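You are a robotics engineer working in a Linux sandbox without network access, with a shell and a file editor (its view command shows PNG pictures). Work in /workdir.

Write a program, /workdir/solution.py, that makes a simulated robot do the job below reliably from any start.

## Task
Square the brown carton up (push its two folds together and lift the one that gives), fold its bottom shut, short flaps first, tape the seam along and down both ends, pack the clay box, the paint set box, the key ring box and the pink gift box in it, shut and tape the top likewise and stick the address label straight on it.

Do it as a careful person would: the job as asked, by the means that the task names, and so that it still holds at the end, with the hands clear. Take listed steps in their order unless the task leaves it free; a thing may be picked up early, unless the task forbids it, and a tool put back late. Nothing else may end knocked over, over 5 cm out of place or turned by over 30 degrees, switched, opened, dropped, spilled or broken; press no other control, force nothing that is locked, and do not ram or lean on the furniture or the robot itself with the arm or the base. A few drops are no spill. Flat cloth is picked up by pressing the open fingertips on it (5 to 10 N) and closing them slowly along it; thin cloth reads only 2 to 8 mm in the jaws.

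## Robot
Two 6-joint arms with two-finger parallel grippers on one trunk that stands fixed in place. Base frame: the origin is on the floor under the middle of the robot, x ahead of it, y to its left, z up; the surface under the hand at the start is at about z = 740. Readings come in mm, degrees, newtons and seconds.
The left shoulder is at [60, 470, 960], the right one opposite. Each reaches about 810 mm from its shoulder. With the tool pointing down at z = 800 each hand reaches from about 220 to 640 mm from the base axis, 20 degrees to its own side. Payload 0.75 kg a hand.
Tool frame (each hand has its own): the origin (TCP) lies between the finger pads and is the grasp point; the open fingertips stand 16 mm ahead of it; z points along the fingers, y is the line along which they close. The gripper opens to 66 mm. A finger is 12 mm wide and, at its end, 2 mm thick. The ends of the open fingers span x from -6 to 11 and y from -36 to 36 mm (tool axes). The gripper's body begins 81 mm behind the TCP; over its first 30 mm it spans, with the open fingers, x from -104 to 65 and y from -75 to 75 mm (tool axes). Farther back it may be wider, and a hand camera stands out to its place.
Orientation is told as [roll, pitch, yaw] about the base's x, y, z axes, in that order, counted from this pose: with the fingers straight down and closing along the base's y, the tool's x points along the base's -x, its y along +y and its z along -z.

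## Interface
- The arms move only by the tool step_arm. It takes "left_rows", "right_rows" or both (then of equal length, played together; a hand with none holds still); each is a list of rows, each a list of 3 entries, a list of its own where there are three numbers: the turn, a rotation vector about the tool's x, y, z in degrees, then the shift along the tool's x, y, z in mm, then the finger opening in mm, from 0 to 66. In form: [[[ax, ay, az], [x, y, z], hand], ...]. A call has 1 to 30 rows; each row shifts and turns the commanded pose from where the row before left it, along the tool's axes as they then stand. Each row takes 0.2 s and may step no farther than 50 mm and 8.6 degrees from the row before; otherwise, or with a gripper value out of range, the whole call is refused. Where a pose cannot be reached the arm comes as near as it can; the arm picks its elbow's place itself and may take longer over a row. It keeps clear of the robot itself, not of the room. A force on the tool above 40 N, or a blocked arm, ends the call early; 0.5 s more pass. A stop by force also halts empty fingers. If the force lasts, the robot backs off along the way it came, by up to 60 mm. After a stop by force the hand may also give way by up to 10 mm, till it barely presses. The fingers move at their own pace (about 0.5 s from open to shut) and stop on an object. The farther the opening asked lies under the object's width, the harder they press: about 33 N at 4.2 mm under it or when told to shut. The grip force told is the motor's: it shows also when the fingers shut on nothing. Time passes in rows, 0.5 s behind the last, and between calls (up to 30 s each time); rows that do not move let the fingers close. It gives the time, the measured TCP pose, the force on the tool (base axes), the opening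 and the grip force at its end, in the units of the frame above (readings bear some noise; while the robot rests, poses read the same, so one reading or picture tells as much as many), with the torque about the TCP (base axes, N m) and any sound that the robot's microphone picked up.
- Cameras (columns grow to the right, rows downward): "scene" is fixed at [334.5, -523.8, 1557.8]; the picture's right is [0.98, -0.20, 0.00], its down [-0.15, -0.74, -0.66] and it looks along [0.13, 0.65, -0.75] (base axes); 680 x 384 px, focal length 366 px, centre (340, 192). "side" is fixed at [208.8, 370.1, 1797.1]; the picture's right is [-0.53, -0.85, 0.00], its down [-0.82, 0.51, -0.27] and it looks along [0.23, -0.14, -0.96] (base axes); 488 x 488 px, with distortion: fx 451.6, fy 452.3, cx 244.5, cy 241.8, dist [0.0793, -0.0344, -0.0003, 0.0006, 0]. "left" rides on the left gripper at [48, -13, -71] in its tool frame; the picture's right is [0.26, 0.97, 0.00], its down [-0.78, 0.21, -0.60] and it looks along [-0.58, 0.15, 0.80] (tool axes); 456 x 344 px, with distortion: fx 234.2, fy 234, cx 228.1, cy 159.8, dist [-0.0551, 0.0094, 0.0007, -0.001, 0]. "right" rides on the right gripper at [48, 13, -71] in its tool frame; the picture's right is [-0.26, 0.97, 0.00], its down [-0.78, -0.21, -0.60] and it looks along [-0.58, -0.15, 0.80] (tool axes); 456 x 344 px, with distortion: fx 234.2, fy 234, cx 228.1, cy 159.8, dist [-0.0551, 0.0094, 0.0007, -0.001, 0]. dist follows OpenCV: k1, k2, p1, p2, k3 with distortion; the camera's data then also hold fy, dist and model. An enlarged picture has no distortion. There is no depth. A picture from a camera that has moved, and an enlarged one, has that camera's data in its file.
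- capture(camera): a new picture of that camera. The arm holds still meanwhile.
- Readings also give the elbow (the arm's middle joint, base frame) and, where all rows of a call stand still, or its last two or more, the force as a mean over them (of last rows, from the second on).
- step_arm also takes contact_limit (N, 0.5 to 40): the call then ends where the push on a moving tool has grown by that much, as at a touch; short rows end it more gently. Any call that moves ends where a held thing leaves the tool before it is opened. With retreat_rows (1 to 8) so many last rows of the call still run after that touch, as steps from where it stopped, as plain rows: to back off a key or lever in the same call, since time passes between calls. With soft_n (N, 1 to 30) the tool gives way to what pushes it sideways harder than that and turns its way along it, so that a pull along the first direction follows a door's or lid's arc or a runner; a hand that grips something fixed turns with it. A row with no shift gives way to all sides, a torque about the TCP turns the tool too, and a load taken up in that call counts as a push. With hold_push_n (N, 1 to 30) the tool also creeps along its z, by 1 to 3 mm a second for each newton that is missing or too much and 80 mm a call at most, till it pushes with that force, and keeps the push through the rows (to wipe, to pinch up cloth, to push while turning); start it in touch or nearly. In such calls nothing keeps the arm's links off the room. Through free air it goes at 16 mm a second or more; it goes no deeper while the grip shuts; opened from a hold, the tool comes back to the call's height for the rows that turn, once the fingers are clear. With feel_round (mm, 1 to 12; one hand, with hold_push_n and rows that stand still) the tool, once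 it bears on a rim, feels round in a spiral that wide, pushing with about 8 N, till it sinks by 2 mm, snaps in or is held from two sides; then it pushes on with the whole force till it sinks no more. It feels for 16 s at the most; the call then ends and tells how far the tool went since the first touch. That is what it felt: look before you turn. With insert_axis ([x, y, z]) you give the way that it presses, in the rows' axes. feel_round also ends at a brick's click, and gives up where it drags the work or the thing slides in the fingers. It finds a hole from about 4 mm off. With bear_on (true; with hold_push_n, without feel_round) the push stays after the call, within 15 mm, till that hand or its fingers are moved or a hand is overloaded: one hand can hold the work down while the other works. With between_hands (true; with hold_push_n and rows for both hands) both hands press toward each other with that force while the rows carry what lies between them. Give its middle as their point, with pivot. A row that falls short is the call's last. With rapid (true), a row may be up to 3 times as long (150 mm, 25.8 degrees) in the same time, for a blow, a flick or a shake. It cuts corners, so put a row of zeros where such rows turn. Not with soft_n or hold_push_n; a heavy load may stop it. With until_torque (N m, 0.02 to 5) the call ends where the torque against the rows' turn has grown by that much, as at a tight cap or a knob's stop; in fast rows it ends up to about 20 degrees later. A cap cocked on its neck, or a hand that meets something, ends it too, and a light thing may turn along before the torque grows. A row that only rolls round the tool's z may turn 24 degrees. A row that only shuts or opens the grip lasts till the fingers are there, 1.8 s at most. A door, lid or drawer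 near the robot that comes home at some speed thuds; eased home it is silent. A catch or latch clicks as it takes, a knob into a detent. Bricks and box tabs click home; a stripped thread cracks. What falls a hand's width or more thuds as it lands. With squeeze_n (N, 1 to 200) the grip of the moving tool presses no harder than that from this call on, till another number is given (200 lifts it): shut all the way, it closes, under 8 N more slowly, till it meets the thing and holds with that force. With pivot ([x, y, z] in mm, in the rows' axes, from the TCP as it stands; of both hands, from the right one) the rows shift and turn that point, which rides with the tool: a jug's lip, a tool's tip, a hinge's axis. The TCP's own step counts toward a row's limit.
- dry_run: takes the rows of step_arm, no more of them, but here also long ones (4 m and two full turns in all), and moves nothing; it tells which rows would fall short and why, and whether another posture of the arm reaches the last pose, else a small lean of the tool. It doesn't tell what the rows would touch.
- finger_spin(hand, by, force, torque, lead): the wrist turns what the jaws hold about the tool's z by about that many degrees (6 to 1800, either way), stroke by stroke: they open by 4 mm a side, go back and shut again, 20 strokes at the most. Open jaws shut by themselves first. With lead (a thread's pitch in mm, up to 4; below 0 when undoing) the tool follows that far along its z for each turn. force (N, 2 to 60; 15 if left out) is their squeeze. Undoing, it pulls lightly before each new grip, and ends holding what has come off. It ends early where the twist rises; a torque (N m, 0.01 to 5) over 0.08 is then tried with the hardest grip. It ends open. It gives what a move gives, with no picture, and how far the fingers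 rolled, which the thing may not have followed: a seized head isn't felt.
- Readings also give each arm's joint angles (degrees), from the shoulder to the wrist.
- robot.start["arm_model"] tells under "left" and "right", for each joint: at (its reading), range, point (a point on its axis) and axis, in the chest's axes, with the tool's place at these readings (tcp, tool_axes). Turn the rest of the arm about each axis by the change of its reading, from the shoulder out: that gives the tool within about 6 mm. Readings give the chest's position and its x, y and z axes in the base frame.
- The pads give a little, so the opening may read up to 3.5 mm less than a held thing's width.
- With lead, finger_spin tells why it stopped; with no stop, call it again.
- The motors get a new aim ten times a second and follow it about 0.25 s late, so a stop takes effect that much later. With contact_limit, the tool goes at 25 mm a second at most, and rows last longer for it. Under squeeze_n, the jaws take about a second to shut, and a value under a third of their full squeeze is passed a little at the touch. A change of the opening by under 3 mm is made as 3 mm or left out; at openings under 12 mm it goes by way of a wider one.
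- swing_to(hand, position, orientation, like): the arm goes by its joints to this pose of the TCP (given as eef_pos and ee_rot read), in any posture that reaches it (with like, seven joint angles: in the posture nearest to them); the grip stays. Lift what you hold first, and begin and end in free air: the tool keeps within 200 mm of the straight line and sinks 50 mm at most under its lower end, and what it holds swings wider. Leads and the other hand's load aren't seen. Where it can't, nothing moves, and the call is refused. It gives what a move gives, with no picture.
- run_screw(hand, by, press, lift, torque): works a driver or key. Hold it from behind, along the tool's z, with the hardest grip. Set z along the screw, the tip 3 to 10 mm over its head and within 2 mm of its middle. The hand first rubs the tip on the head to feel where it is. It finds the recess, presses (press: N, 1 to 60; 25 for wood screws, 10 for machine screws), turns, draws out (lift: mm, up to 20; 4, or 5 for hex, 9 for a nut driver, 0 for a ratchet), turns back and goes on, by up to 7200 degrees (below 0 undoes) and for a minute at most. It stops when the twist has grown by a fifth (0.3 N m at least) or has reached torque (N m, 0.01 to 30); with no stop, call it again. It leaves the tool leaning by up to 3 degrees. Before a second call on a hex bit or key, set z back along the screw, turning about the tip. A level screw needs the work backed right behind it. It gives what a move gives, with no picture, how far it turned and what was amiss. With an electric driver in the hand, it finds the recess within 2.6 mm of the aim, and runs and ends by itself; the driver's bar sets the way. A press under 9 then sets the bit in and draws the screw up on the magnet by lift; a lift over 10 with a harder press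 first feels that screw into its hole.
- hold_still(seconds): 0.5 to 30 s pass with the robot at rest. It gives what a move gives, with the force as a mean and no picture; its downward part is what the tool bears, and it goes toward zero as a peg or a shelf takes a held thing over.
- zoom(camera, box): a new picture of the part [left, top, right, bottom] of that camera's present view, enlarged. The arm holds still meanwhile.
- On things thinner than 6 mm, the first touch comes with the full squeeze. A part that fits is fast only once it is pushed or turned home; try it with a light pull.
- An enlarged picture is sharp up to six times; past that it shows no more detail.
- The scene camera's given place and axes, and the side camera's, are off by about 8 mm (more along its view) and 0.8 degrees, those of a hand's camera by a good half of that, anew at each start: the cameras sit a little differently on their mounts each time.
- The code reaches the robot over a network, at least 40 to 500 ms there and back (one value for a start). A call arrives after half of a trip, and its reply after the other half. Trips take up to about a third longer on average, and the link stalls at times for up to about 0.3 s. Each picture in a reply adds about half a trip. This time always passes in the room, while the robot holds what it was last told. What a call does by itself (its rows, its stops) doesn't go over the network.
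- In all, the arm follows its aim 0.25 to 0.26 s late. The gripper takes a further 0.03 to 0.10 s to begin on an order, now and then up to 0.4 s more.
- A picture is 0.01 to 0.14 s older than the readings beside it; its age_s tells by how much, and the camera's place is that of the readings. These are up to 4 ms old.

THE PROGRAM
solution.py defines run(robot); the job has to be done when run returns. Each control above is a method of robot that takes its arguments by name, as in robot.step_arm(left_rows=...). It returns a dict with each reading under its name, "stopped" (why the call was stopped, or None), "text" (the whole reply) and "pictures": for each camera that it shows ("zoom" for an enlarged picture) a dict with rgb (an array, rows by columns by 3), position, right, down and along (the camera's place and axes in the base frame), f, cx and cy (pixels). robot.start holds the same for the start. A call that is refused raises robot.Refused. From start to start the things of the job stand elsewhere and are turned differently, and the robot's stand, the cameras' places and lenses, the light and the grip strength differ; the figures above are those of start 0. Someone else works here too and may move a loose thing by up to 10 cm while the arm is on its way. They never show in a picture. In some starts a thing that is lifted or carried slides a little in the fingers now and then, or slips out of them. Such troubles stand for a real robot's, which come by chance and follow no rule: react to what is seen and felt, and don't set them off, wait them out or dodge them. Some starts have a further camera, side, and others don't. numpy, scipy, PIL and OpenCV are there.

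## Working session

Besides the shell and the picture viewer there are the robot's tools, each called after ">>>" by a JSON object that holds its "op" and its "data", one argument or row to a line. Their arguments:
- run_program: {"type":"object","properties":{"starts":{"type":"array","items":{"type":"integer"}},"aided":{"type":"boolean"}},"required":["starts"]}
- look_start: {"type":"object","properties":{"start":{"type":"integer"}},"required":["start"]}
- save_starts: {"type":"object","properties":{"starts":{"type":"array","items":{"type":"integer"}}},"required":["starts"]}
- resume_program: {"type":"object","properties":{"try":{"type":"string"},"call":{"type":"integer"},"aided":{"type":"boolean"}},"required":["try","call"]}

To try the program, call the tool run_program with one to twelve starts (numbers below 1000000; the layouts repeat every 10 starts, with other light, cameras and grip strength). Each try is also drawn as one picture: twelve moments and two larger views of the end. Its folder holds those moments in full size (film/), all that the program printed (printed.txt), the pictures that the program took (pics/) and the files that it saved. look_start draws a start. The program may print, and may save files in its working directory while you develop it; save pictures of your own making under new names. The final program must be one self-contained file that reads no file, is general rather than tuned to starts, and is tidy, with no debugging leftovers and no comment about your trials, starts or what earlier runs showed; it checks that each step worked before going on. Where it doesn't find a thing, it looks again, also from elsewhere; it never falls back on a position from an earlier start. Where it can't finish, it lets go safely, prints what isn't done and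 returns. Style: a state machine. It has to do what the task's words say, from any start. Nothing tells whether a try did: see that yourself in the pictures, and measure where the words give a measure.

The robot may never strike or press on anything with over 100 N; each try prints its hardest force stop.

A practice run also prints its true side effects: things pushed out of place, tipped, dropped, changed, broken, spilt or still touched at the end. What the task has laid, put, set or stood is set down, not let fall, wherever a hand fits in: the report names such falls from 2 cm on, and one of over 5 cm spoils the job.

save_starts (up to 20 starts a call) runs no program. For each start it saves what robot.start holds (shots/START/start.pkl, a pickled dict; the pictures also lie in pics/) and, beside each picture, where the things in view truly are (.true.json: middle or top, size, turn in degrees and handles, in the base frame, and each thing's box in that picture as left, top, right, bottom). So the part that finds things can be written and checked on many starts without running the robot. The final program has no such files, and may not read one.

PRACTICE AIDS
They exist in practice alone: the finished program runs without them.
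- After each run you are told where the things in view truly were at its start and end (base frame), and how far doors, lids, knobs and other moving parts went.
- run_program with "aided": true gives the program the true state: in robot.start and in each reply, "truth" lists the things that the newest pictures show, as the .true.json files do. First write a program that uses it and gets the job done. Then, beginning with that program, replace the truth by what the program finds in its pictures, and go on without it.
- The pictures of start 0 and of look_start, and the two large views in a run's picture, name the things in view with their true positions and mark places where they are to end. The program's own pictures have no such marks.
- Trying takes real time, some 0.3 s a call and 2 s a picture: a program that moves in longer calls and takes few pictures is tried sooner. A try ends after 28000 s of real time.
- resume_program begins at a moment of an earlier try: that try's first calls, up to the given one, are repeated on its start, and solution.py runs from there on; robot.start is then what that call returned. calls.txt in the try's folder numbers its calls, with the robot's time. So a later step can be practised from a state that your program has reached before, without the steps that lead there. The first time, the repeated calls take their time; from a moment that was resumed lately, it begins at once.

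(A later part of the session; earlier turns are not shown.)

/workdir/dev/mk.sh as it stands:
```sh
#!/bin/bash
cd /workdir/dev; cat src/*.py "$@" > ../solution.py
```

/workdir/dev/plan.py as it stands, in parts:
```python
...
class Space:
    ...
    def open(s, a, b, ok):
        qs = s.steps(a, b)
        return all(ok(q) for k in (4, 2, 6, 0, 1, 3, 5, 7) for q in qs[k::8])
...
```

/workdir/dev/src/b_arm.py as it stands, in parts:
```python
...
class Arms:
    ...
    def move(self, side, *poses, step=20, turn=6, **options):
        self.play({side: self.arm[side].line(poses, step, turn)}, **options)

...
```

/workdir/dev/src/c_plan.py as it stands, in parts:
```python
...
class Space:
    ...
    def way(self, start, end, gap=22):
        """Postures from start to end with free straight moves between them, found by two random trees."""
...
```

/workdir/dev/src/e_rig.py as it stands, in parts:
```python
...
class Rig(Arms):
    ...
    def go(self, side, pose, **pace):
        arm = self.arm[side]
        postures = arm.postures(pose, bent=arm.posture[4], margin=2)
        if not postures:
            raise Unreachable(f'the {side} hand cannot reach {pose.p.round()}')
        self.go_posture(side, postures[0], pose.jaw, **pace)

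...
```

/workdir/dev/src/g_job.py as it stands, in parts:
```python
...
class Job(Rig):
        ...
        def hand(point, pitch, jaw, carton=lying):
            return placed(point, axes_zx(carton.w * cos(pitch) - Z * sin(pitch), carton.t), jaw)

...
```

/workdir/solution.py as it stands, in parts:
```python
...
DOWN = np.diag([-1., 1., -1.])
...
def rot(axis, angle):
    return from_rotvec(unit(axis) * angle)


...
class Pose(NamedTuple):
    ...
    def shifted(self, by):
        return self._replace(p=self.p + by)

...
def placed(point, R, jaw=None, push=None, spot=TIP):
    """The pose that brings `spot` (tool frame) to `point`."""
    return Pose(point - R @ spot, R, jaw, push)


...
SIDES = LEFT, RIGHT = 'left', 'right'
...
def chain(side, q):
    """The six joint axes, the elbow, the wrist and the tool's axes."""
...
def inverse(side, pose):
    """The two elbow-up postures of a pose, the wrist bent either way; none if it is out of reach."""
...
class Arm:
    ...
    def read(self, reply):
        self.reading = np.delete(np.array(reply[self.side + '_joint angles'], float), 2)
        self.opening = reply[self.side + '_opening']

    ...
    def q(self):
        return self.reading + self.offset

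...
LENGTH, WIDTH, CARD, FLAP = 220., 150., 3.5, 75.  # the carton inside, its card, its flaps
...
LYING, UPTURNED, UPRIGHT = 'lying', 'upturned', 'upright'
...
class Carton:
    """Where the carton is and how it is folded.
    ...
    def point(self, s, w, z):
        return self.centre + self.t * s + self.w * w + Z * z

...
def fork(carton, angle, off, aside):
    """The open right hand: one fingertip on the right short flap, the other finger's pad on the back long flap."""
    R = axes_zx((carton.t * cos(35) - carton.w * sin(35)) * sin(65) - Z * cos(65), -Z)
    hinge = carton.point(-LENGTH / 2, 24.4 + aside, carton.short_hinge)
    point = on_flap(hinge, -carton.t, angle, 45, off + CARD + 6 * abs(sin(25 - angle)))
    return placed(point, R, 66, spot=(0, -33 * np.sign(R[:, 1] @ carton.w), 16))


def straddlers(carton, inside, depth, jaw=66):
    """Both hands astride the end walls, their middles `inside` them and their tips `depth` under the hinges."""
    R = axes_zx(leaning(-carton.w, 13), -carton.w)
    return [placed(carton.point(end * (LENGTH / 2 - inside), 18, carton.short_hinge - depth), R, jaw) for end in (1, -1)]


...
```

```bash
cd /workdir/dev/src; cat g_job.py z_run.py; cd ..; cat wrap.py wrap2.py dry2.py
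```

```text
# ----------------------------------------------------------------------------------------------------- the job

CARTON = 'carton'
BOXES = (CLAY, PAINT, GIFT, KEYS)
SIGHTS = ((120, 40, 90), (180, 40, 120), (200, 40, -120), (60, 55, 30), (100, 40, -90), (140, 40, -60),
          (140, 40, -30), (80, 40, 90), (80, 40, 120))  # bearing, slope and spin of the left camera in calibrating


def check(condition, complaint):
    if not condition:
        raise Trouble(complaint)


class Job(Rig):
    """Each state does one step, checks it and returns the next state."""

    def __init__(self, robot):
        super().__init__(robot)
        self.carton = None
        self.place = {}  # of the things: x, y, heading, height
        self.front = None  # the table reaches at least this near to the robot

    # ---- knowing where things are

    def expect(self, carton):
        self.carton = carton
        self.obstacles[CARTON] = carton.block

    def note(self, name, x):
        self.place[name] = x
        self.obstacles[name] = room_taken(name, x)

    def find(self, name, side, near, reach, views=(), distance=330):
        """Find a thing in the views given; look again from other sides until it is plain to see."""
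        views = list(views)
        for bearing, slope in ((180, 85), (200, 55), (140, 60), (250, 65), (100, 70), (None, None)):
            if views:
                result = locate(views, name, near, reach)
                if result.share > .6 and result.count > 45 and result.doubt[:2].max() < 2:
                    return self.note(name, result.x)
                if result.share > .4:
                    near = result.x
            if slope:
                views += self.look(side, vec(*near[:2], KINDS[name].height), bearing * -MIRROR[side], slope, distance)
        raise Trouble(f'the {name} is not to be seen')

    def see_carton(self, *others, sides=SIDES):
        """Measure the carton, which is as expected or like one of the others, though perhaps shifted."""
        stance = self.carton.stance
        middle = self.carton.block.centre + Z * self.carton.block.half[2] / 2
        spread = (15, 15, 8, 10, .1, .1, .1, .1) if stance == LYING else (15, 15, 8, 8, 20, 20, 20, 20)

        def model(x):
            return Carton(stance, *x).shape

        views = []
        for bearing, slope in ((125, 62), (170, 50), (85, 50)):
            for side in sides:
                views += self.look(side, middle, bearing * -MIRROR[side], slope, 390)
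            views += self.close_ups(middle, 520)
            starts = [carton.numbers + np.eye(8)[2] * turn for carton in (self.carton, *others) for turn in (0, -8, 8, -18, 18)]
            result = fit(views, model, search(views, model, starts, kraft, 130, 9), spread, kraft, (16, 12, 8, 5, 3, 3))
            if result.share > .65 and result.doubt[:2].max() < 2:
                self.expect(Carton(stance, *result.x))
                return self.carton
        raise Trouble('the carton is not to be seen')

    # ---- getting ready

    def calibrate(self):
        self.obstacles = {'things': Block((500, 0, TABLE + 40), (500, 1300, 90))}
        self.park(*SIDES)
        views = [self.picture(name) for name in self.fixed]
        ahead = (SHOULDER[LEFT] + SHOULDER[RIGHT]) / 2 + vec(370, 100, 0)
        x = search(views, lying_carton, [vec(*ahead[:2], a, 2) for a in range(60, 121, 6)], kraft, 160, 13)
        x = fit(views, lying_carton, x, (30, 30, 8, .01), kraft, (20, 12, 8, 6)).x
        middle = Carton(LYING, *x).block.centre
        views = self.close_ups(middle, 520)
        for side in SIDES:
            m = -MIRROR[side]
            for bearing, slope, spin in SIGHTS:
                try:
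                    self.go(side, self.viewpoint(side, middle + Y * 15 * m, bearing * m, slope, spin * m, 400))
                except Unreachable:
                    continue
                views.append(self.picture(side))
            self.park(side)
        result = self.fit_errors(views, x)
        check(result.share > .75, 'the pictures of the flat carton do not agree')
        self.expect(Carton(LYING, *result.x[:3], 2))
        return self.survey

    def survey(self):
        for side, names, y in ((LEFT, BOXES + (BOARD,), 420), (RIGHT, (LABEL, GUN), -340)):
            middle = vec(self.carton.centre[0] + 20, y, TABLE + 30)
            views = []
            for along, bearing in ((-70, 180), (70, 180), (0, 230)):
                views += self.look(side, middle + Y * along, bearing * -MIRROR[side], 85 - abs(bearing - 180) / 2, 370)
            for name in names:
                self.find(name, side, middle + X * 130 * (name == GUN), 190, views)
            self.park(side)
        del self.obstacles['things']
        self.front = max(self.place[GUN][0] - 295, self.carton.centre[0] - 130)
        return self.slide

    # ---- squaring up

    def opened_place(self):
        return Carton(LYING, max(395, self.front + 90), self.place[LABEL][1] + 270, 90, 2)

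    def room_to_open(self, flat, aside):
        """How far the card and both hands stay from all else if the carton is squared up from this place."""
        blocks = [block for name, block in self.obstacles.items() if name not in (CARTON, GUN)]
        poses = [pose for pair in opening_path(flat, self.opened_place(), aside, (2, 20, 35)) for pose in pair]
        rim = flat.block.centre + lattice(-flat.block.half, flat.block.half, 25) @ flat.block.R.T
        return min([clearance(pose, blocks) for pose in poses + list(chisels(flat, 2, aside, 7))]
                   + [block.distance(rim).min() + 4 for block in blocks + [STAND]])

    def slide(self):
        """Drag the flat carton to where both hands have room at its folds."""
        flat = self.see_carton(*[self.carton.folded(skew=skew) for skew in (2, 25, 50, 75)])
        if flat.skew > 55:
            return self.stand_up
        asides = (0, -15, -30)
        self.aside = max(asides, key=lambda aside: min(self.room_to_open(flat, aside), 10) + aside / 30)
        if self.room_to_open(flat, self.aside) > 5:
            return self.square
        places = [(Carton(LYING, x, flat.centre[1] + dy, turn, 2), aside) for aside in asides[::2] for turn in (82, 90, 98)
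                  for x in np.arange(max(345, self.front + 30), flat.centre[0] + 15, 12) for dy in range(-36, 37, 9)]
        goal, _ = max(places, key=lambda place: min(self.room_to_open(*place), 16)
                      - norm((place[0].numbers - flat.numbers)[:3] * (1, 1, 2)) / 60)
        for side, pose in zip(SIDES, pressers(flat, 0, 45)):
            self.go(side, pose)
        self.move_both(pressers(flat, 0, 8), pressers(flat, 10), step=8)
        self.move_both(pressers(goal, 10), step=5, turn=1)
        self.move_both(pressers(goal, 0, 3), pressers(goal, 0, 60), step=12)
        self.expect(goal)
        return self.slide

    def square(self):
        """Push the folds together, lift the one that gives, and bend the walls past square so that they stay open."""
        flat, goal, aside = self.carton, self.opened_place(), self.aside
        for side, pose in zip(SIDES, chisels(flat, 2, aside, 6, 60)):
            self.go(side, pose)
        self.move_both(chisels(flat, 2, aside, 6, 12), step=12)
        self.settle(*SIDES)
        self.move_both(chisels(flat, 2, aside, 6, -.5), step=4)
        self.settle(*SIDES, within=.8)
        self.move_both(chisels(flat, 2, aside, .1, -.5), chisels(flat, 2, aside), step=2)
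        self.move_both(*opening_path(flat, goal, aside, np.arange(3, 20, 1.3)))
        risen = self.right.pose.p + self.right.pose.R @ (0, -33, 16) - flat.centre
        check(risen @ flat.t < -240 and abs(risen[2] - TABLE - 53) < 12, 'the fold did not rise')
        self.move_both(*opening_path(flat, goal, aside, np.arange(20, 102, 2.5)))
        self.shift(LEFT, goal.t * 12 + Z * 12, goal.t * 30 + Z * 60, goal.t * 70 + Z * 70, step=12)
        self.move(RIGHT, *[chisels(goal, angle, aside)[1] for angle in (*range(104, 133, 4), *range(128, 99, -4))])
        self.move(RIGHT, *[chisels(goal, angle, aside, 2, -3)[1] for angle in range(96, 71, -3)], step=4)
        self.shift(RIGHT, Z * 50 - goal.t * 40)
        self.expect(goal.folded(skew=77))
        return self.slide

    def stand_up(self):
        """Pinch the top wall by its bottom flap and tip the tube on end, bottom up."""
        lying = self.carton
        goal = Carton(UPTURNED, max(385, self.front + 80), 45, 108, 74)
        start = lying.point(60 - WIDTH * cos(lying.skew), -47, TABLE + CARD + WIDTH * sin(lying.skew) + CARD / 2)
        end = goal.point(60 - WIDTH / 2 * cos(goal.skew), WIDTH / 2 * sin(goal.skew) + CARD / 2, goal.short_hinge - 1)

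        def hand(point, pitch, jaw, carton=lying):
            return placed(point, axes_zx(carton.w * cos(pitch) - Z * sin(pitch), carton.t), jaw)

        self.park(RIGHT)
        self.go(LEFT, hand(start - lying.w * 112 + Z * 70, 8, 40))
        self.move(LEFT, hand(start - lying.w * 95 + Z * 5, 8, 40), hand(start, 8, 40), hand(start, 5, 40), step=12)
        self.grip(LEFT, 0)
        check(1 < self.left.opening < 8, 'the wall is not between the fingers')
        path = []
        for pitch in range(5, 91, 5):
            share = (pitch - 5) / 85
            point = (start + (end - start) * share) * (1, 1, 0) + Z * (TABLE + 14 + 172 * sin(pitch) + 150 * cos(pitch))
            path.append(hand(point, pitch, 0, lying.toward(goal, share)))
        self.move(LEFT, *path, step=12, turn=4)
        self.move(LEFT, hand(end, 90, 0, goal), step=4)
        self.grip(LEFT, 24)
        self.shift(LEFT, Z * 45, Z * 55 + goal.t * 40, step=10)
        self.expect(goal)
        return self.start_flap

    # ---- folding an end shut

    def start_flap(self):
        """The left hand twists the skewed tube square, and the right one folds in the first short flap to keep it so."""
        carton = self.see_carton(self.carton.folded(0, 0, 45, 0, skew=87))
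        if carton.skew > 83:
            return self.crease
        end = carton.point(LENGTH / 2 + CARD / 2, 0, carton.short_hinge - 5)
        skewed, square = (rot(Z, carton.heading + angle - 180) @ DOWN for angle in (carton.skew, 90))
        self.go(LEFT, placed(end + Z * 110, skewed, 30))
        self.move(LEFT, placed(end, skewed), step=12)
        self.grip(LEFT, 0)
        check(1 < self.left.opening < 8, 'the end wall is not between the fingers')
        self.go(RIGHT, fork(carton, 0, 50, 30).shifted(Z * 25))
        self.move(RIGHT, fork(carton, 0, 16, 15), fork(carton, 0, 16, 0), step=8)
        self.move(LEFT, placed(end, square), turn=2)
        self.move(RIGHT, fork(carton, 0, 2, -3), step=6)
        self.move(RIGHT, *[fork(carton, angle, -3, -3 - min(angle, 20) * .3) for angle in range(5, 81, 5)])
        self.move(RIGHT, *[fork(carton, angle, 5, 3) for angle in range(75, 20, -5)], fork(carton, 0, 50, 3))
        self.shift(RIGHT, Z * 50 - carton.t * 20)
        self.grip(LEFT, 24)
        self.shift(LEFT, Z * 50, Z * 55 + carton.t * 30, step=12)
        self.expect(carton.folded(0, 0, 42, 0, skew=87))
        return self.start_flap

    def taping_place(self):
        label = self.place[LABEL]
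        return Carton(self.carton.stance, max(420, self.front + 95), label[1] + 218, 141, *self.carton.numbers[3:])

    def crease(self):
        """Fold both short flaps right against their walls, so that they stay flat, and carry the carton to the tape."""
        carton, goal = self.carton, self.taping_place()
        for side, pose in zip(SIDES, straddlers(carton, -52, -100)):
            self.go(side, pose)
        way = ((-48, -55), (-38, -55), (-10, -48), (6, -30), (9, 0), (9, 32))
        bent = [straddlers(carton, *way[2]), straddlers(carton, *way[0])]
        for_right = way if carton.flaps[2] < 20 else ((-20, -62), (-5, -52), (-3, -48), *way[3:])
        self.move_both(*[(straddlers(carton, *a)[0], straddlers(carton, *b)[1]) for a, b in zip(way, for_right)], step=9)
        self.move_both(*[straddlers(carton, 4, 32, 0)] * 4)
        check(all(4.5 < arm.opening < 14 for arm in self.arm.values()), 'a short flap is not folded against its wall')
        self.move_both(*[straddlers(carton.toward(goal, k), 4, 32 - 4 * (k < 1), 0) for k in np.linspace(0, 1, 9)],
                       step=9, turn=3)
        self.move_both(*[straddlers(goal, 9, 32)] * 3, straddlers(goal, 9, -40), straddlers(goal, 9, -90), step=12)
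        self.expect(goal.folded(100, carton.flaps[1], 100, carton.flaps[3]))
        return self.shut

    def shut(self):
        """Fold both long flaps down, and hand them over to the left hand alone."""
        carton = self.see_carton()
        first = min(carton.flaps[1], carton.flaps[3])
        ready = folders(carton, first - 17, 88) if first < -25 else folders(carton, first, 62, 24)
        for side, pose in zip(SIDES, ready):
            self.go(side, pose.shifted(Z * 50))
        self.move_both(ready, step=12)
        self.move_both(folders(carton, first, 65 if first < -25 else 50, 4), step=6)
        self.move_both(*[folders(carton, angle, np.interp(angle, (-55, -24), (65, 50)), -2, min(9, 2 + (angle - first) / 4))
                         for angle in np.append(np.arange(first + 4, 90, 4), 92)])
        tips = [arm.pose.p + arm.pose.R @ TIP for arm in self.arm.values()]
        check(max(tip[2] for tip in tips) < carton.top + 9, 'the long flaps do not go down')
        self.move(LEFT, *[folders(carton, angle)[0] for angle in range(85, 10, -10)])
        self.shift(LEFT, carton.w * 20 + Z * 35)
        self.expect(carton.folded(100, 40, 100, 90))
        carton = self.see_carton(sides=(LEFT,))
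        self.go(LEFT, seam_holder(carton, 32, 88))
        self.move(LEFT, seam_holder(carton, 32, 43), seam_holder(carton, 10, 24, 5), seam_holder(carton, 0, 6, 9),
                  seam_holder(carton, 0, 2, 24), step=6)
        self.shift(RIGHT, ZERO, Z * 40 - carton.w * 60)
        self.expect(carton.folded(100, 90, 100, 90))
        check((self.left.pose.p + self.left.pose.R @ TIP)[2] < carton.top + 8, 'the long flaps are not held shut')
        return self.fetch_gun

    def fetch_gun(self):
        return None


def run(robot):
    job = Job(robot)
    state = job.calibrate
    while state:
        state = state()


# ---- development wrapper ----
import pickle, os, sys, glob, time, traceback, io
np.set_printoptions(precision=1, suppress=True, linewidth=220)
class _U(pickle.Unpickler):
    def find_class(s, m, n): return globals()[n] if m == '_sol' else super().find_class(m, n)
import types
_m = types.ModuleType('_sol'); sys.modules['_sol'] = _m
for _k, _v in list(globals().items()):
    if isinstance(_v, (type, types.FunctionType)) and getattr(_v, '__module__', None) == globals().get('__name__', 'builtins') or _k in ('Pose', 'Fit', 'Edges'):
        _v.__module__ = '_sol'; setattr(_m, _k, _v)
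_D = dict(n=0, truth={}, seen=[], state='', k=0, t=0)
_log = open('log.txt', 'a')
def log(*a): print(_D['n'], *a, file=_log, flush=True)
_call = Arms.call
def _dev_call(s, name, **kw):
    _D['n'] += 1
    try: r = _call(s, name, **kw)
    except Trouble as e:
        log('!!', name, type(e).__name__, e, [(a.side[0], a.pose.p) for a in s.arm.values()]); _notes(s.reply); raise
    if 'time_s' in r: _D['t'] = r['time_s']; _notes(r)
    if r.get('pictures'):
        _D['pic'] = list(r['pictures'].values())[0]; _D['seen'] = r.get('truth', [])
        for t in _D['seen']: _D['truth'][t['name']] = t
    return r
def _notes(r):
    for ln in r['text'].split('\n'):
        if not ln.startswith(('left_', 'right_', 'time_s', 'chest', 'stops so far', 'right joints', 'left joints')) and ln != r['stopped']: log('  NOTE', ln[:200])
Arms.call = _dev_call
_prepared = Rig.prepared
def _dev_prepared(s, view):
    v = _prepared(s, view); v.n = _D['n']
    if "pic" in _D and "DRY" not in os.environ:
        p = dict(_D['pic']); p['rgb'] = cv2.imencode('.png', p['rgb'])[1]
        with open('views.pkl', 'ab') as f:
            pickle.dump(dict(n=_D['n'], state=_D['state'], camera=v.camera, pic=p, pose=tuple(v.pose[:2]), blind=cv2.imencode('.png', v.blind)[1], truth=_D['seen'],
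                             reply={k: x for k, x in s.reply.items() if k not in ('pictures', 'truth', 'text', 'arm_model')}, tool={h: tuple(a.pose[:2]) for h, a in s.arm.items()}), f)
    return v
Rig.prepared = _dev_prepared
def rep(rig, tag, *hs):
    for h in hs or SIDES:
        a = rig.arm[h]; log(tag, h[0], 'p', a.pose.p, 'err', a.pose.p-a.aim.p, 'F', rig.reply[h+'_force'], 'o', a.opening, 'q', a.q.round())

# ---- development driver ----
def _cart(c): return np.round(c.numbers, 1)
def _truth(*names):
    out = []
    for t in _D['seen']:
        n = t['name']
        if n == 'brown carton': out.append(f"C{t['centre']} y{t['yaw']} t{t['tilt']}")
        elif n.startswith('brown carton') and t.get('now'): out.append(''.join(w[0] for w in n.replace('back', 'Back').split()[2:])+'=%d' % t['now'])
        elif any(k in n for k in names) and 'centre' in t: out.append(f"{n[:9]}{t['centre']} y{t.get('yaw')} t{t.get('tilt')}")
    return ' '.join(out)
_fit = fit
def fit(views, model, x, *a, **k):
    r = _fit(views, model, x, *a, **k); log('   fit', len(views), r.x[:8], 'doubt', r.doubt[:4], 'share %.2f' % r.share, r.count); return r
_see = Job.see_carton
def _dev_see(s, *a, **k):
    try: return _see(s, *a, **k)
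    finally: log('   truth', _truth())
Job.see_carton = _dev_see
_note = Job.note
def _dev_note(s, name, x):
    t = _D['truth'].get({GUN: 'red tape gun', BOARD: 'order ware board'}.get(name, name), {}); log('   note', name, x, t.get('centre'), t.get('yaw')); return _note(s, name, x)
Job.note = _dev_note
_play = Arms.play
def _dev_play(s, paths, **k):
    try: return _play(s, paths, **k)
    finally:
        f = sys._getframe(1); names = []
        while f and f.f_code.co_name != _D['state']: names.append(f.f_code.co_name); f = f.f_back
        if 'go_posture' not in names:
            log('  L%d' % (f.f_lineno if f else 0), *['%s e%s o%.1f F%s q%s' % (h[0], (s.arm[h].pose.p-s.arm[h].aim.p), s.arm[h].opening, np.round(s.reply[h+'_force']).astype(int), s.arm[h].q[[2, 4]].round().astype(int)) for h in paths])
Arms.play = _dev_play
def _save(job, state):
    d = {k: v for k, v in job.__dict__.items() if k not in ('robot', 'reply')}
    pickle.dump((d, state, {k: v for k, v in _D.items() if k != 'pic'}), open('ck_%d_%s_%.1f.pkl' % (_D['n'], state, _D['t']), 'wb'))
def _begin(robot):
    job = Job(robot)
    if robot.start.get('time_s', 0) > 0:
        fs = sorted(glob.glob('/workdir/runs/*/ck_*_%.1f.pkl' % robot.start['time_s']), key=os.path.getmtime)
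        d, state, D = pickle.load(open(fs[-1], 'rb')); job.__dict__.update(d); _D.update(D); log('resumed', fs[-1])
        return job, getattr(job, state)
    pickle.dump(dict(robot.start), open('start.pkl', 'wb'))
    return job, job.calibrate
def run(robot):
    job, state = _begin(robot); count = {}; last = None
    while state and state.__name__ != STOP:
        _D['state'] = name = state.__name__; count[name] = count.get(name, 0)+1; log('STATE', name, 't', _D['t'])
        if count[name] > (6 if name == 'slide' else 2): break
        if _D['n']: _save(job, name)
        try: state = state()
        except Exception as e:
            log('FAILED', name, repr(e), traceback.format_exc().split('\n')[-8:] if not isinstance(e, Trouble) else ''); print('FAILED', name, repr(e)[:90]); break
    else:
        if state: _save(job, state.__name__)
    try:
        for cam in job.fixed: job.picture(cam); log('END', _truth('box', 'label', 'gun'))
        if job.carton: job.close_ups(job.carton.block.centre, 520)
    except Exception as e: log(repr(e))
    print('ended in', _D['state'])
STOP = None
"""kinematic dry run with a perfect fake robot and true places"""
import sys,pickle,os,json,glob,numpy as np
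os.environ['DRY']='1'; os.makedirs('/tmp/dry',exist_ok=True); os.chdir('/tmp/dry'); open('log.txt','w')
exec(open('/workdir/solution.py').read())
st=pickle.load(open(f'/workdir/shots/{sys.argv[1]}/start.pkl','rb')); TR={}
for f in glob.glob(f'/workdir/runs/089_start{sys.argv[1]}/views.pkl'):
    with open(f,'rb') as f:
        try:
            while 1: TR.update({t['name']:t for t in pickle.load(f)['truth']})
        except EOFError: pass
class Fake:
    start=st
    class Refused(Exception): pass
M={}
def _fake(s,name,**kw):
    _D['n']+=1
    for h,a in s.arm.items(): a.reading=a.posture-a.offset; a.opening=a.jaw
    return dict(st,text='',stopped=None)
Arms.call=_fake
_row=Arm.row
def _dry_row(s,pose):
    r=_row(s,pose); q=s.posture; f=sys._getframe(1); names=[]
    while f: names.append(f.f_code.co_name); job=f.f_locals.get('job') ; f=f.f_back if not job else None
    if 'go_posture' not in names:
        m=M.setdefault((_D['state'],s.side),dict(q3=999,q5=999,joint=999,room=(999,''),other=999,wrist=9999))
        m['q3']=min(m['q3'],round(q[2])); m['q5']=min(m['q5'],round(abs(q[4]))); m['joint']=min(m['joint'],round(joint_margin(q)))
        m['room']=min([m['room']]+[(round(clearance(pose.having(jaw=max(pose.jaw,0)),[b])),n) for n,b in list(job.obstacles.items())+[('room%d'%i,b) for i,b in enumerate(ROOM[1:])] if n!=CARTON])
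        c,rad,w=arm_balls(s.side,q,s.jaw,s.held); o=job.arm[OTHER[s.side]]; c2,r2,_=arm_balls(o.side,o.posture,o.jaw,o.held)
        m['other']=min(m['other'],round((norm(c[:,None]-c2,axis=-1)-rad[:,None]-r2).min()))
        if w[0]<265: m['wrist']=min(m['wrist'],round(w[2]))
    return r
Arm.row=_dry_row
def check(c,t): pass
Rig.picture=lambda s,c:None
Rig.close_ups=lambda s,p,z:[]
def true_place(name):
    t=TR[{GUN:'red tape gun',BOARD:'order ware board'}.get(name,name)]; O=vec(*t['centre']); yaw=t['yaw']+(90 if name in(LABEL,BOARD) else 0)
    if name==GUN: O=O-rot(Z,yaw)@vec(-141.5,50.5,0)
    return vec(O[0],O[1],yaw,KINDS[name].height)
def locate(views,name,near,reach): return Fit(true_place(name),np.zeros(4),1,999)
def search(views,model,starts,*a): return starts[0]
def fit(views,model,x,*a,**k): return Fit(np.array(x),np.zeros(8),1,999)
def _cal(s):
    t=TR['brown carton']; s.obstacles={'things':Block((500,0,780),(500,1300,90))}; s.park(*SIDES); s.expect(Carton(LYING,*t['centre'][:2],t['yaw']+180,2)); return s.survey
Job.calibrate=_cal
_ex=Job.expect
def _dry_ex(s,c): log('   expect',c.stance,c.numbers); _ex(s,c)
Job.expect=_dry_ex
_save=lambda *a:None
if os.path.exists('/workdir/dev/dry_extra.py'): exec(open('/workdir/dev/dry_extra.py').read())
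t0=time.time(); run(Fake)
for k,m in M.items():
    if len(sys.argv)>2 or m['q3']<45 or m['q5']<20 or m['joint']<12 or m['room'][0]<10 or m['other']<5 or m['wrist']<912: print(' ',*k,*[f'{a} {b}' for a,b in m.items()])
print(sys.argv[1],'calls',_D['n'],'cpu',round(time.time()-t0))
```

```bash
cd /workdir/dev; cat gun.py; echo ------; cat t68.py; echo ------; cat t71.py; echo -----; cat t72.py
```

```text
PIVOT = A(-194, 33.5, -15); NIP = A(0, 0, 8); GUN_MASS = .55; GUN_COM = A(-120, 50, -3)
def gun_axes(t, lean):
    gx = -Z*cos(lean)-t*sin(lean); gz = np.cross(Z, t)
    return np.column_stack([gx, np.cross(gz, gx), gz])
def gun_in_tool(slant):
    return rot(Y, slant)@np.column_stack([Z, -Y, X])
def gun_tool(C, G, slant):
    return at(C+G@PIVOT, G@gun_in_tool(slant).T, NIP)
def gun_state(g, h='right', log=True):
    if 'DRY' in os.environ: return NIP-gun_in_tool(86)@PIVOT, gun_in_tool(86)
    """gun pose in the tool frame from truth, taking gy = -tool y"""
    t = g.truth['red tape gun']; p, R = g.pose(h)
    v = R.T@(A(*t['centre'])-A(*t['handles'][0]))
    sl = math.degrees(math.atan2(v[0], v[2]))
    inpl = math.degrees(math.atan2(-v[1], math.hypot(v[0], v[2])))-10.25
    Gt = gun_in_tool(sl)@rot(Z, inpl)
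    Ot = R.T@(A(*t['centre'])-p) - Gt@A(-141.5, 50.5, 0)
    if log: g.log('    gun slant %.1f inplane %.1f' % (sl, inpl), 'pivot in gun', Gt.T@(NIP-Ot), 'open', g.r[h+'_opening'], 'roller', p+R@Ot, 'seen' if 'red tape gun' in g.seen else 'STALE')
    if 'DRY' in os.environ: Gt = gun_in_tool(86); Ot = NIP-Gt@PIVOT
    return Ot, Gt
def gun_balls(Ot, Gt):
    b = np.array([(0, 5, 0, 36), (-35, 15, 0, 38), (-110, 58, 0, 66), (-180, 33, 0, 30), (-280, 33, 0, 24)], float)
    b[:, :3] = b[:, :3]@Gt.T+Ot
    return b
def gun_arc(Cr, G, k, slant, yaw=0):
    c = Cr+G@A(10, 0, -29); K = rot(G[:, 1], k)
    p, R = gun_tool(c+K@(Cr-c), K@G, slant)
    return at(p+R@NIP, rot(Z, yaw)@R, NIP)
def peek(g, cam='side'):
    g.snap('x', cam=cam); os.remove(f's{g.k:03d}_x.jpg')
def propped(Cr, G0, k, rho, psi, slant, dz=0):
    G = rot(Z, psi)@G0@rot(Y, k)@rot(X, rho); d = G.T@-Z
    low = np.append(12.5*unit(d[:2]+A(1e-3, 0)), -29)
    return gun_tool(A(Cr[0], Cr[1], 740+dz)-Z*(G@low)[2], G, slant)
PROP = np.array([(0, 0, 0, 86), (22, 0, -10, 64), (40, 15, -20, 64), (52, 40, -26, 64), (62, 65, -28, 64)], float)
def prop_path(Cr, G0, a, b, dz=-2):
    return [propped(Cr, G0, *[np.interp(u, range(5), PROP[:, i]) for i in range(4)], dz*min(1, 3*u)) for u in np.linspace(a, b, 1+round(abs(b-a)*5))]
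PROP2 = np.array([(0, 0, 0, 0, 0), (16, -3, -21, -21, -30), (37, 16, -24, -37, -35), (53, 41, -32, -51, -33), (73, 62, -33, -65, -36)], float)
def prop2(Cr, yaw, dz, slant=86):
    out = []
    for u in np.linspace(0, 4, 21):
        k, rho, psi, ex, ey = [np.interp(u, range(5), PROP2[:, i]) for i in range(5)]
        out.append(propped(Cr+A(ex, ey, 0), rot(Z, yaw), k, rho, psi-yaw*min(1, u), slant, dz*min(1, 3*u)))
    return out
OVER, UNDER = A(28, 0, 84, 30, 15, -30), A(28, 0, 104, -20, -15, 20)
------
def run(robot):
    g = begin(robot, '079', 'astride'); a = g.arm['right']
    O, t = A(433, -28, 0), rot(Z, 140)@X; w = np.cross(t, Z); top = 844.6
    yaw = -9; Cr = A(463, -412, 769)-rot(Z, yaw)@A(-141.5, 50.5, 0); pr = prop2(Cr, yaw, -1); g.extra = [carton_block(O, t, top+2)]
    p, R = pr[0]
    g.go('right', p-R[:, 2]*70, R, 50); g.move('right', (p, R), step=10); g.settle('right'); g.grip('right', 0, squeeze_n=20); g.log(g.r['right_grip_force'], g.r['right_opening'])
    g.snap('flat', cam='right'); gun_state(g)
    a.load = (.4, NIP)
    for i in range(4): g.move('right', *pr[1+5*i:6+5*i], step=12); peek(g); gun_state(g)
    Gt = gun_in_tool(86); Ot = NIP-Gt@PIVOT; a.load = (.66, Ot+Gt@GUN_COM); a.held = gun_balls(Ot, Gt)
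    g.move('right', (g.goal('right')[0]+Z*60,), step=12); peek(g); gun_state(g)
    rows = joint_rows('right', [a.qd, A(5, 10, 80, 84, 60, -95), OVER], 0, 30, 5); g.log('tilt', [round((r[1]@Gt)[2, 2], 2) for r in rows[::3]])
    g.play({'right': rows}); peek(g); gun_state(g)
    g.swing('right', *fk('right', UNDER), like=UNDER); peek(g); Ot, Gt = gun_state(g); g.rep('under', 'right'); g.log(a.q); g.snap('hang', cam='right')
    p, R = gun_tool(O-t*160+Z*(top+40), gun_axes(t, -20), 86); rows = joint_rows('right', [a.qd, a.solve(p, R)], 0, 30, 5); g.log('tilt', [round((r[1]@Gt)[2, 2], 2) for r in rows[::3]])
    g.play({'right': rows}); peek(g); gun_state(g); g.snap('gun', O+Z*950, 700)
    g.Cr, g.yaw = Cr, yaw; g.save('ready')
------
def run(robot):
    g = begin(robot, '082', 'ready'); a = g.arm['right']
    O, t = A(435, -28, 0), rot(Z, 140)@X; w = np.cross(t, Z); top = 844.6
    Gt = gun_in_tool(81); Ot = NIP-Gt@A(-192.3, 33.5, -14); a.point = Ot; a.held = gun_balls(Ot, Gt)
    def P(s, z, lean, f=(0, 0, 0), yaw=0, roll=0, dw=0):
        R = rot(t, roll*np.sign((rot(t, 12)@-w)[2]))@rot(Z, yaw)@gun_axes(t, lean)@Gt.T
        return at(O+t*s+w*dw+Z*(top+z), R, Ot)+(0, f)
    mv = lambda *x, **kw: g.move('right', *x, **dict(dict(step=6, turn=2.5), **kw))
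    D = []
    def where(n):
        nonlocal Ot, Gt
        r = g.snap('h', cam='right'); f = g.f; g.f = open(os.devnull, 'w'); o, G = gun_state(g); g.f = f; p, R = g.pose('right'); c = p+R@o-O; gx = (R@G)[:, 0]
        sl = math.degrees(math.atan2(-G[2, 2], G[0, 2])); Ot, Gt = o, gun_in_tool(sl); D.append((g.k, o, G))
        g.log(g.n, g.k, n, 'roller s %.1f w %.1f z %.1f lean %.1f' % (c@t, c@w, c[2]-top, math.degrees(math.atan2(-gx@t, -gx[2]))), 'slant %.1f give %.1f' % (sl, rotvec(Gt.T@G)[2]), g.r['right_opening'], round(np.linalg.norm(a.force)), 'room %.0f' % clearance(p, R, 22, [STAND, TABLE]), a.q)
        return c[2]-top
    heard = lambda: 'heard' in g.r['text'] and 'rip' in g.r['text'].split('heard')[-1]
    def wall(sg, cells, roll):
        Q = lambda s, z, L, f: P(sg*s, z, L, -sg*t*f, 3*sg, roll); dz = 6; f = 6
        mv(Q(140, cells[0][0]+dz, cells[0][1], 0), step=8); where('off'); mv(Q(127, cells[0][0]+dz, cells[0][1], 0), step=2)
        for z, L in cells:
            for i in range(8):
                mv(Q(125, z+dz, L, f), step=3, turn=1.5); hd = heard(); e = where(f'z {z} f {f} dz {dz:.0f} {"RIP" if hd else ""}')-z; dz -= .5*e
                if hd and abs(e) < 9: f -= 1; break
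                if abs(e) < 9: f = min(f+1.5, 14)
        mv(Q(125, z+dz, L, 2), Q(135, z+dz, L, 0), step=3)
    wall(-1, ((-44, -58), (-29, -66), (-13, -72)), -2)
    mv(P(-138, 10, -55, Z*0, 0, -6), P(-135, 30, -25, Z*0, 0, -10), P(-110, 34, 0, Z*0, 0, -10)); where('over'); g.snap('wall', O-t*110+Z*800, 200)
    mv(P(-97, 22, 0), P(-97, 13, 0, -Z*10), step=3); where('down')
    for s in range(-82, -15, 16): mv(P(s, 13, 0, -Z*10))
    where('half')
    pL, RL = g.goal('left'); g.move('left', (pL, RL, 66, Z*0), (pL+Z*40,), (pL+Z*60+w*170,))
    for s in range(-2, 111, 16): mv(P(s, 13, s*.25, -Z*10))
    mv(*[P(105, 13, 28+(10-f)*2, -Z*f) for f in np.arange(9.5, 4, -.7)]); where('end')
    u = rot(Z, 74)@X; R2 = aimx(-Z*cos(42)-u*sin(42), u); p2 = at(O+Z*top-t*5+w*15, R2, (0, 0, 16))[0]
    g.extra = [carton_block(O, t, top+2)]; g.go('left', p2+Z*35+w*40, R2, 0); g.move('left', (p2+Z*8,)); g.move('left', (p2+Z*2, R2, 0, -Z*24), step=5); g.snap('hold', O+Z*830, 400); g.ang()
    g.save('hold')
    mv(P(104, 30, 45), P(140, 30, 64, Z*0, 3, 0)); where('over')
    wall(1, ((-13, 76), (-28, 72), (-43, 68)), 3)
    mv(P(142, 0, 62, Z*0, 4, 0)); mv(P(190, 45, 50, Z*0, 6, -5), step=8)
    pL, RL = g.goal('left'); g.move('left', (pL, RL, 0, Z*0), (pL+Z*50,)); g.go('left', A(400, 330, 1000), DOWN)
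    g.snap('done', O+Z*830, 400, 'side'); where('free'); g.save('cut'); pickle.dump(D, open('D.pkl', 'wb'))
-----
def run(robot):
    g = begin(robot, '085', 'cut'); a = g.arm['right']
    O, t = A(435, -28, 0), rot(Z, 140)@X; w = np.cross(t, Z); top = 844.6
    p, R = gun_tool(O+t*60+Z*(top+90), gun_axes(t, 10), 85); g.move('right', (p, R), step=20, turn=4)
    g.play({'right': joint_rows('right', [a.qd, UNDER], 0, 30, 5)}); g.swing('right', *fk('right', OVER), like=OVER); peek(g); gun_state(g)
    pr = prop2(g.Cr, g.yaw, 1)[::-1]; q = a.solve(pr[0][0]+Z*60, pr[0][1], A(-20, 35, 88, 70, 95, -140))
    g.play({'right': joint_rows('right', [a.qd, A(5, 10, 80, 84, 60, -95), q], 0, 30, 5)}); peek(g); gun_state(g)
    g.move('right', pr[0], step=10); a.load = (.4, NIP); a.held = None; a.point = A(0, 0, 16)
    g.move('right', *pr[1:], step=12); peek(g); gun_state(g)
    a.load = (0, NIP); g.grip('right', 50, squeeze_n=200); p, R = g.goal('right'); g.move('right', (p-R[:, 2]*80,)); g.snap('gun', cam='right'); g.tr('gun')
    g.save('nogun'); g.extra = [carton_block(O, t, top+2), Block((460, -410, 770), (330, 130, 60))]
    L = A(412, -250, 815)
    g.go('right', L+A(10, 0, 90), rot(Y, -20)@DOWN, 66); g.snap('label', cam='right'); g.tr('label')
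    z = rot(Z, 50)@A(cos(28), 0, -sin(28))
    for sg in (1, -1): g.log(sg, ik('right', L-z*50, aim(z, sg*Z)))
    g.swing('right', L-z*50+Z*60, aim(z, Z), like=A(30, 10, 140, -20, -50, 100)); g.move('right', (L-z*50,)); g.snap('label', cam='right'); g.rep('near', 'right')
    g.snap('label', L, 200); g.snap('label', L, 200, 'side'); g.log(g.truth['address label'], g.truth['label feeder']); g.save('look')
```

```bash
cd /workdir/dev; cat t22.py; echo; echo -----; cat t17.py
```

```text
def run(robot):
    g = begin(robot, '029', 'stand'); C = A(400, 40, 930)
    def look(n): g.rep(n); g.snap(n, C, 480, cam='side'); g.ang()
    P = A(379, 211, 908); RL = rot(Z, -15.7)@DOWN
    g.move('left', tip(P+Z*105, RL)+(30,), tip(P, RL), step=12); g.grip('left', 0); look('held')
    Q = A(400, 141.5, 908)
    g.move('left', tip(P+Z*10, RL), tip(Q+Z*10, RL), tip(Q, RL), step=8, turn=3); look('moved')
    g.save('held')
    H = A(400, -80, 913.5); n = -Y; w = X
    s = fork_pose(H, n, w, 0, out=14, side=15)
    g.swing('right', s[0]+Z*70-Y*30, s[1], like=A(50, 0, 100, 30, 70, 90))
    g.move('right', s, fork_pose(H, n, w, 0, out=14), step=8); look('at')
    g.move('left', tip(Q, DOWN), turn=2)
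    g.move('right', fork_pose(H, n, w, 0, out=2, side=-3), step=6); look('sq')
    last = 0
    for al in (25, 50, 75):
        g.move('right', *[fork_pose(H, n, w, a, out=-3, side=-3-min(a, 20)*.3) for a in np.arange(last+5, al+1, 5)]); look(f'a{al}'); last = al
    g.move('right', *[fork_pose(H, n, w, a, out=5, side=3) for a in np.arange(70, 20, -5)], fork_pose(H, n, w, 0, out=50, side=3)); look('back')
    g.save('first')
    fl = 1
    g.move('right', push_pose(H, n, 10, 50, 35, fl, out=50), push_pose(H, n, 30, 40, 35, fl)); look('on')
    last = 30
    for al in (90, 110, 130):
        g.move('right', *[push_pose(H, n, a, 40, np.interp(a, [90, 130], [35, 22]), fl, out=-2) for a in np.arange(last+5, al+1, 5)]); look(f'b{al}')
        g.move('right', *[push_pose(H, n, a, 40, 35, fl) for a in np.arange(al-5, 45, -5)]); look(f'r{al}'); last = 50
    g.save('free')

-----
def run(robot):
    g = begin(robot, '027', 'free'); C = A(400, 60, 860)
    def look(n): g.rep(n, 'left'); g.snap(n, C, 620); g.ang()
    c = g.truth['brown carton']; G = rot(Z, c['yaw']+90); b = g.truth['brown carton back wall']
    P = A(*b['centre'])+G@A(-47, 0, 0)
    R0 = G@aimx(X, Y); R1 = rot(Y, 8)@R0
    g.swing('right', A(300, -350, 1050), DOWN)
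    g.swing('left', P-G@X*110+Z*100, R0, like=A(60, 0, 120, 80, 90, 0))
    g.move('left', tip(P-G@X*95+Z*5, R1)+(40,), tip(P, R1), tip(P, rot(Y, 5)@R0), step=12); look('in')
    g.grip('left', 0); look('shut')
    g.move('left', tip(P+A(-10, 20, 30), rot(Y, 5)@R0), step=8); look('lift')
    g.move('left', tip(A(400, 80, 980), rot(Y, 45)@R0), step=12, turn=4); look('45')
    g.move('left', tip(A(455, 80, 945), rot(Y, 90)@R0), step=12, turn=4); look('90')
    g.move('left', tip(A(455, 80, 912), rot(Y, 90)@R0), step=4); look('down')
    g.grip('left', 24); look('open')
    g.move('left', tip(A(455, 80, 945), rot(Y, 90)@R0), tip(A(455, 100, 1010), rot(X, -25)@rot(Y, 90)@R0), step=10); look('free')
    g.snap('s', C, 500, cam='side'); g.ang(); g.tr('carton')
    g.save('stand')
```

```bash
cd /workdir/dev; cat > /tmp/scan1.py <<'E'
import os,pickle,numpy as np
os.environ['DRY']='1'; os.makedirs('/tmp/dry',exist_ok=True); os.chdir('/tmp/dry')
exec(open('/workdir/solution.py').read())
def m(side,poses):
    out=[]
    for p in poses:
        qs=[q for q in inverse(side,p) if q[4]>0]
        if not qs: return 'none'
        out.append(qs[0])
    out=np.array(out); w=[chain(side,q)[2] for q in out]
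    return 'q3 %d..%d q5 %d..%d q4 %d..%d q6 %d..%d wx %d wz %d'%(out[:,2].min(),out[:,2].max(),out[:,4].min(),out[:,4].max(),out[:,3].min(),out[:,3].max(),out[:,5].min(),out[:,5].max(),min(x[0] for x in w),min(x[2] for x in w))
for x,y in ((385,45),(385,20),(410,30)):
  for h in (80,90,100,108):
    c=Carton(UPTURNED,x,y,h,74)
    print(x,y,h,'fork',m(RIGHT,[fork(c,0,50,30).shifted(Z*25)]+[fork(c,a,-3,-3) for a in (0,40,80)]))
    end=c.point(LENGTH/2+CARD/2,0,c.short_hinge-5)
    print('     hold',m(LEFT,[placed(end+Z*z,rot(Z,h+a-180)@DOWN) for z in(0,110) for a in (74,90)]))
    for i,s in enumerate(SIDES): print('     strad',m(s,[straddlers(c,*a)[i] for a in ((-52,-100),(-48,-55),(9,32))]))
E
./mk.sh wrap.py wrap2.py; python3 /tmp/scan1.py
```

```text
385 45 80 fork q3 68..77 q5 74..84 q4 65..68 q6 -110..-107 wx 499 wz 1017
     hold q3 64..81 q5 73..93 q4 0..0 q6 16..32 wx 404 wz 1123
     strad q3 82..90 q5 55..74 q4 -9..-6 q6 29..40 wx 372 wz 1091
     strad q3 72..79 q5 68..83 q4 -12..-11 q6 64..70 wx 326 wz 1091
385 45 90 fork q3 46..57 q5 87..98 q4 63..65 q6 -105..-102 wx 545 wz 1017
     hold q3 70..86 q5 71..91 q4 0..0 q6 27..43 wx 385 wz 1123
     strad q3 88..94 q5 56..75 q4 -11..-8 q6 43..53 wx 354 wz 1091
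     strad q3 69..76 q5 66..82 q4 -11..-10 q6 50..58 wx 354 wz 1091
385 45 100 fork none
     hold q3 74..90 q5 70..90 q4 0..0 q6 39..55 wx 365 wz 1123
     strad q3 91..97 q5 58..76 q4 -13..-10 q6 57..66 wx 326 wz 1091
     strad q3 63..70 q5 66..82 q4 -9..-7 q6 37..45 wx 372 wz 1091
385 45 108 fork none
     hold q3 76..92 q5 69..89 q4 0..0 q6 49..65 wx 350 wz 1123
     strad q3 93..99 q5 60..78 q4 -14..-12 q6 68..76 wx 305 wz 1091
     strad q3 56..65 q5 66..83 q4 -7..-5 q6 27..35 wx 387 wz 1091
385 20 80 fork q3 73..81 q5 75..86 q4 64..68 q6 -112..-110 wx 499 wz 1017
     hold q3 58..76 q5 75..95 q4 0..0 q6 18..34 wx 404 wz 1123
     strad q3 78..85 q5 58..76 q4 -9..-6 q6 32..42 wx 372 wz 1091
     strad q3 79..85 q5 65..81 q4 -12..-11 q6 62..69 wx 326 wz 1091
385 20 90 fork q3 53..62 q5 87..99 q4 62..64 q6 -108..-105 wx 545 wz 1017
     hold q3 63..81 q5 73..93 q4 0..0 q6 30..46 wx 384 wz 1123
     strad q3 83..89 q5 59..76 q4 -11..-9 q6 45..55 wx 354 wz 1091
     strad q3 75..81 q5 63..79 q4 -11..-9 q6 49..57 wx 354 wz 1091
385 20 100 fork none
     hold q3 68..84 q5 72..92 q4 0..0 q6 42..58 wx 365 wz 1123
     strad q3 87..93 q5 61..78 q4 -13..-11 q6 59..67 wx 326 wz 1091
     strad q3 69..76 q5 62..79 q4 -9..-7 q6 35..44 wx 372 wz 1091
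385 20 108 fork none
     hold q3 70..86 q5 71..91 q4 0..0 q6 51..67 wx 350 wz 1123
     strad q3 88..94 q5 63..80 q4 -13..-12 q6 70..77 wx 305 wz 1091
     strad q3 63..72 q5 62..80 q4 -7..-5 q6 25..34 wx 387 wz 1091
410 30 80 fork q3 62..72 q5 77..88 q4 64..67 q6 -108..-106 wx 524 wz 1017
     hold q3 53..72 q5 77..97 q4 0..0 q6 15..31 wx 429 wz 1123
     strad q3 74..82 q5 59..77 q4 -8..-6 q6 29..38 wx 397 wz 1091
     strad q3 71..78 q5 68..83 q4 -12..-11 q6 60..67 wx 351 wz 1091
410 30 90 fork q3 36..48 q5 91..102 q4 63..64 q6 -103..-98 wx 570 wz 1017
     hold q3 59..77 q5 75..95 q4 0..0 q6 27..43 wx 410 wz 1123
     strad q3 80..86 q5 59..77 q4 -10..-8 q6 42..51 wx 379 wz 1091
     strad q3 67..74 q5 66..82 q4 -11..-9 q6 47..54 wx 379 wz 1091
410 30 100 fork none
     hold q3 64..81 q5 73..93 q4 0..0 q6 38..54 wx 390 wz 1123
     strad q3 84..90 q5 61..78 q4 -12..-10 q6 55..64 wx 351 wz 1091
     strad q3 60..68 q5 66..82 q4 -8..-7 q6 34..42 wx 397 wz 1091
410 30 108 fork none
     hold q3 67..84 q5 72..92 q4 0..0 q6 48..64 wx 375 wz 1123
     strad q3 86..92 q5 63..79 q4 -13..-11 q6 67..74 wx 330 wz 1091
     strad q3 53..63 q5 66..84 q4 -7..-5 q6 24..32 wx 412 wz 1091
```

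```bash
cd /workdir/dev; python3 - <<'E'
import re
p='src/g_job.py'; s=open(p).read()
s=s.replace("goal = Carton(UPTURNED, max(385, self.front + 80), 45, 108, 74)","goal = Carton(UPTURNED, max(385, self.front + 80), 35, 84, 74)")
s=s.replace("""        self.go(LEFT, hand(start - lying.w * 112 + Z * 70, 8, 40))
        self.move(LEFT, hand(start - lying.w * 95 + Z * 5, 8, 40), hand(start, 8, 40), hand(start, 5, 40), step=12)
""","""        self.go(LEFT, hand(start - lying.w * 110 + Z * 60, 18, 44))
        self.move(LEFT, *[hand(start - lying.w * back, pitch, 44) for back, pitch in ((95, 18), (45, 14), (0, 7))], step=12)
""")
s=s.replace("""        for pitch in range(5, 91, 5):
            share = (pitch - 5) / 85
""","""        for share in np.linspace(0, 1, 18):
            pitch = 7 + 83 * share
""")
s=s.replace("        bent = [straddlers(carton, *way[2]), straddlers(carton, *way[0])]\n","")
open(p,'w').write(s)
E
./mk.sh wrap.py wrap2.py; python3 dry2.py 0 v; cat /tmp/dry/log.txt | grep -v ' L[0-9]' | tail -40
```

```text
FAILED stand_up Unreachable('the left hand cannot reach [463.  66. 973.]')
ended in stand_up
  slide left q3 77 q5 56 joint 25 room (78, 'board') other 40 wrist 9999
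  slide right q3 66 q5 60 joint 19 room (39, 'address label') other 39 wrist 9999
  square left q3 105 q5 29 joint 33 room (12, 'board') other 165 wrist 9999
  square right q3 87 q5 34 joint 36 room (14, 'address label') other 162 wrist 9999
  stand_up left q3 29 q5 59 joint 18 room (3, 'room0') other 307 wrist 918
0 calls 43 cpu 2
0 STATE _cal t 0
4    expect lying [430. 100.  90.   2.   0.   0.   0.   0.]
4 STATE survey t 0
7    note clay box [522. 544.   9. 749.] None None
7    note paint set box [530. 464.   2. 749.] None None
7    note pink gift box [545. 305.  -1. 749.] None None
7    note key ring box [538. 385.  12. 749.] None None
7    note board [529. 424.  96. 740.] None None
11    note address label [ 469. -250.    0.  815.] None None
11    note tape gun [ 596.5 -455.5    0.   769. ] None None
12 STATE slide t 0
14    expect lying [430. 100.  90.   2.   0.   0.   0.   0.]
14    truth 
19    expect lying [429. 100.  82.   2.   0.   0.   0.   0.]
19 STATE slide t 0
21    expect lying [429. 100.  82.   2.   0.   0.   0.   0.]
21    truth 
21 STATE square t 0
33    expect lying [395.  20.  90.  77.   0.   0.   0.   0.]
33 STATE slide t 0
35    expect lying [395.  20.  90.  77.   0.   0.   0.   0.]
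35    truth 
35 STATE stand_up t 0
43 FAILED stand_up Unreachable('the left hand cannot reach [463.  66. 973.]') 
43 END 
43 END 
```

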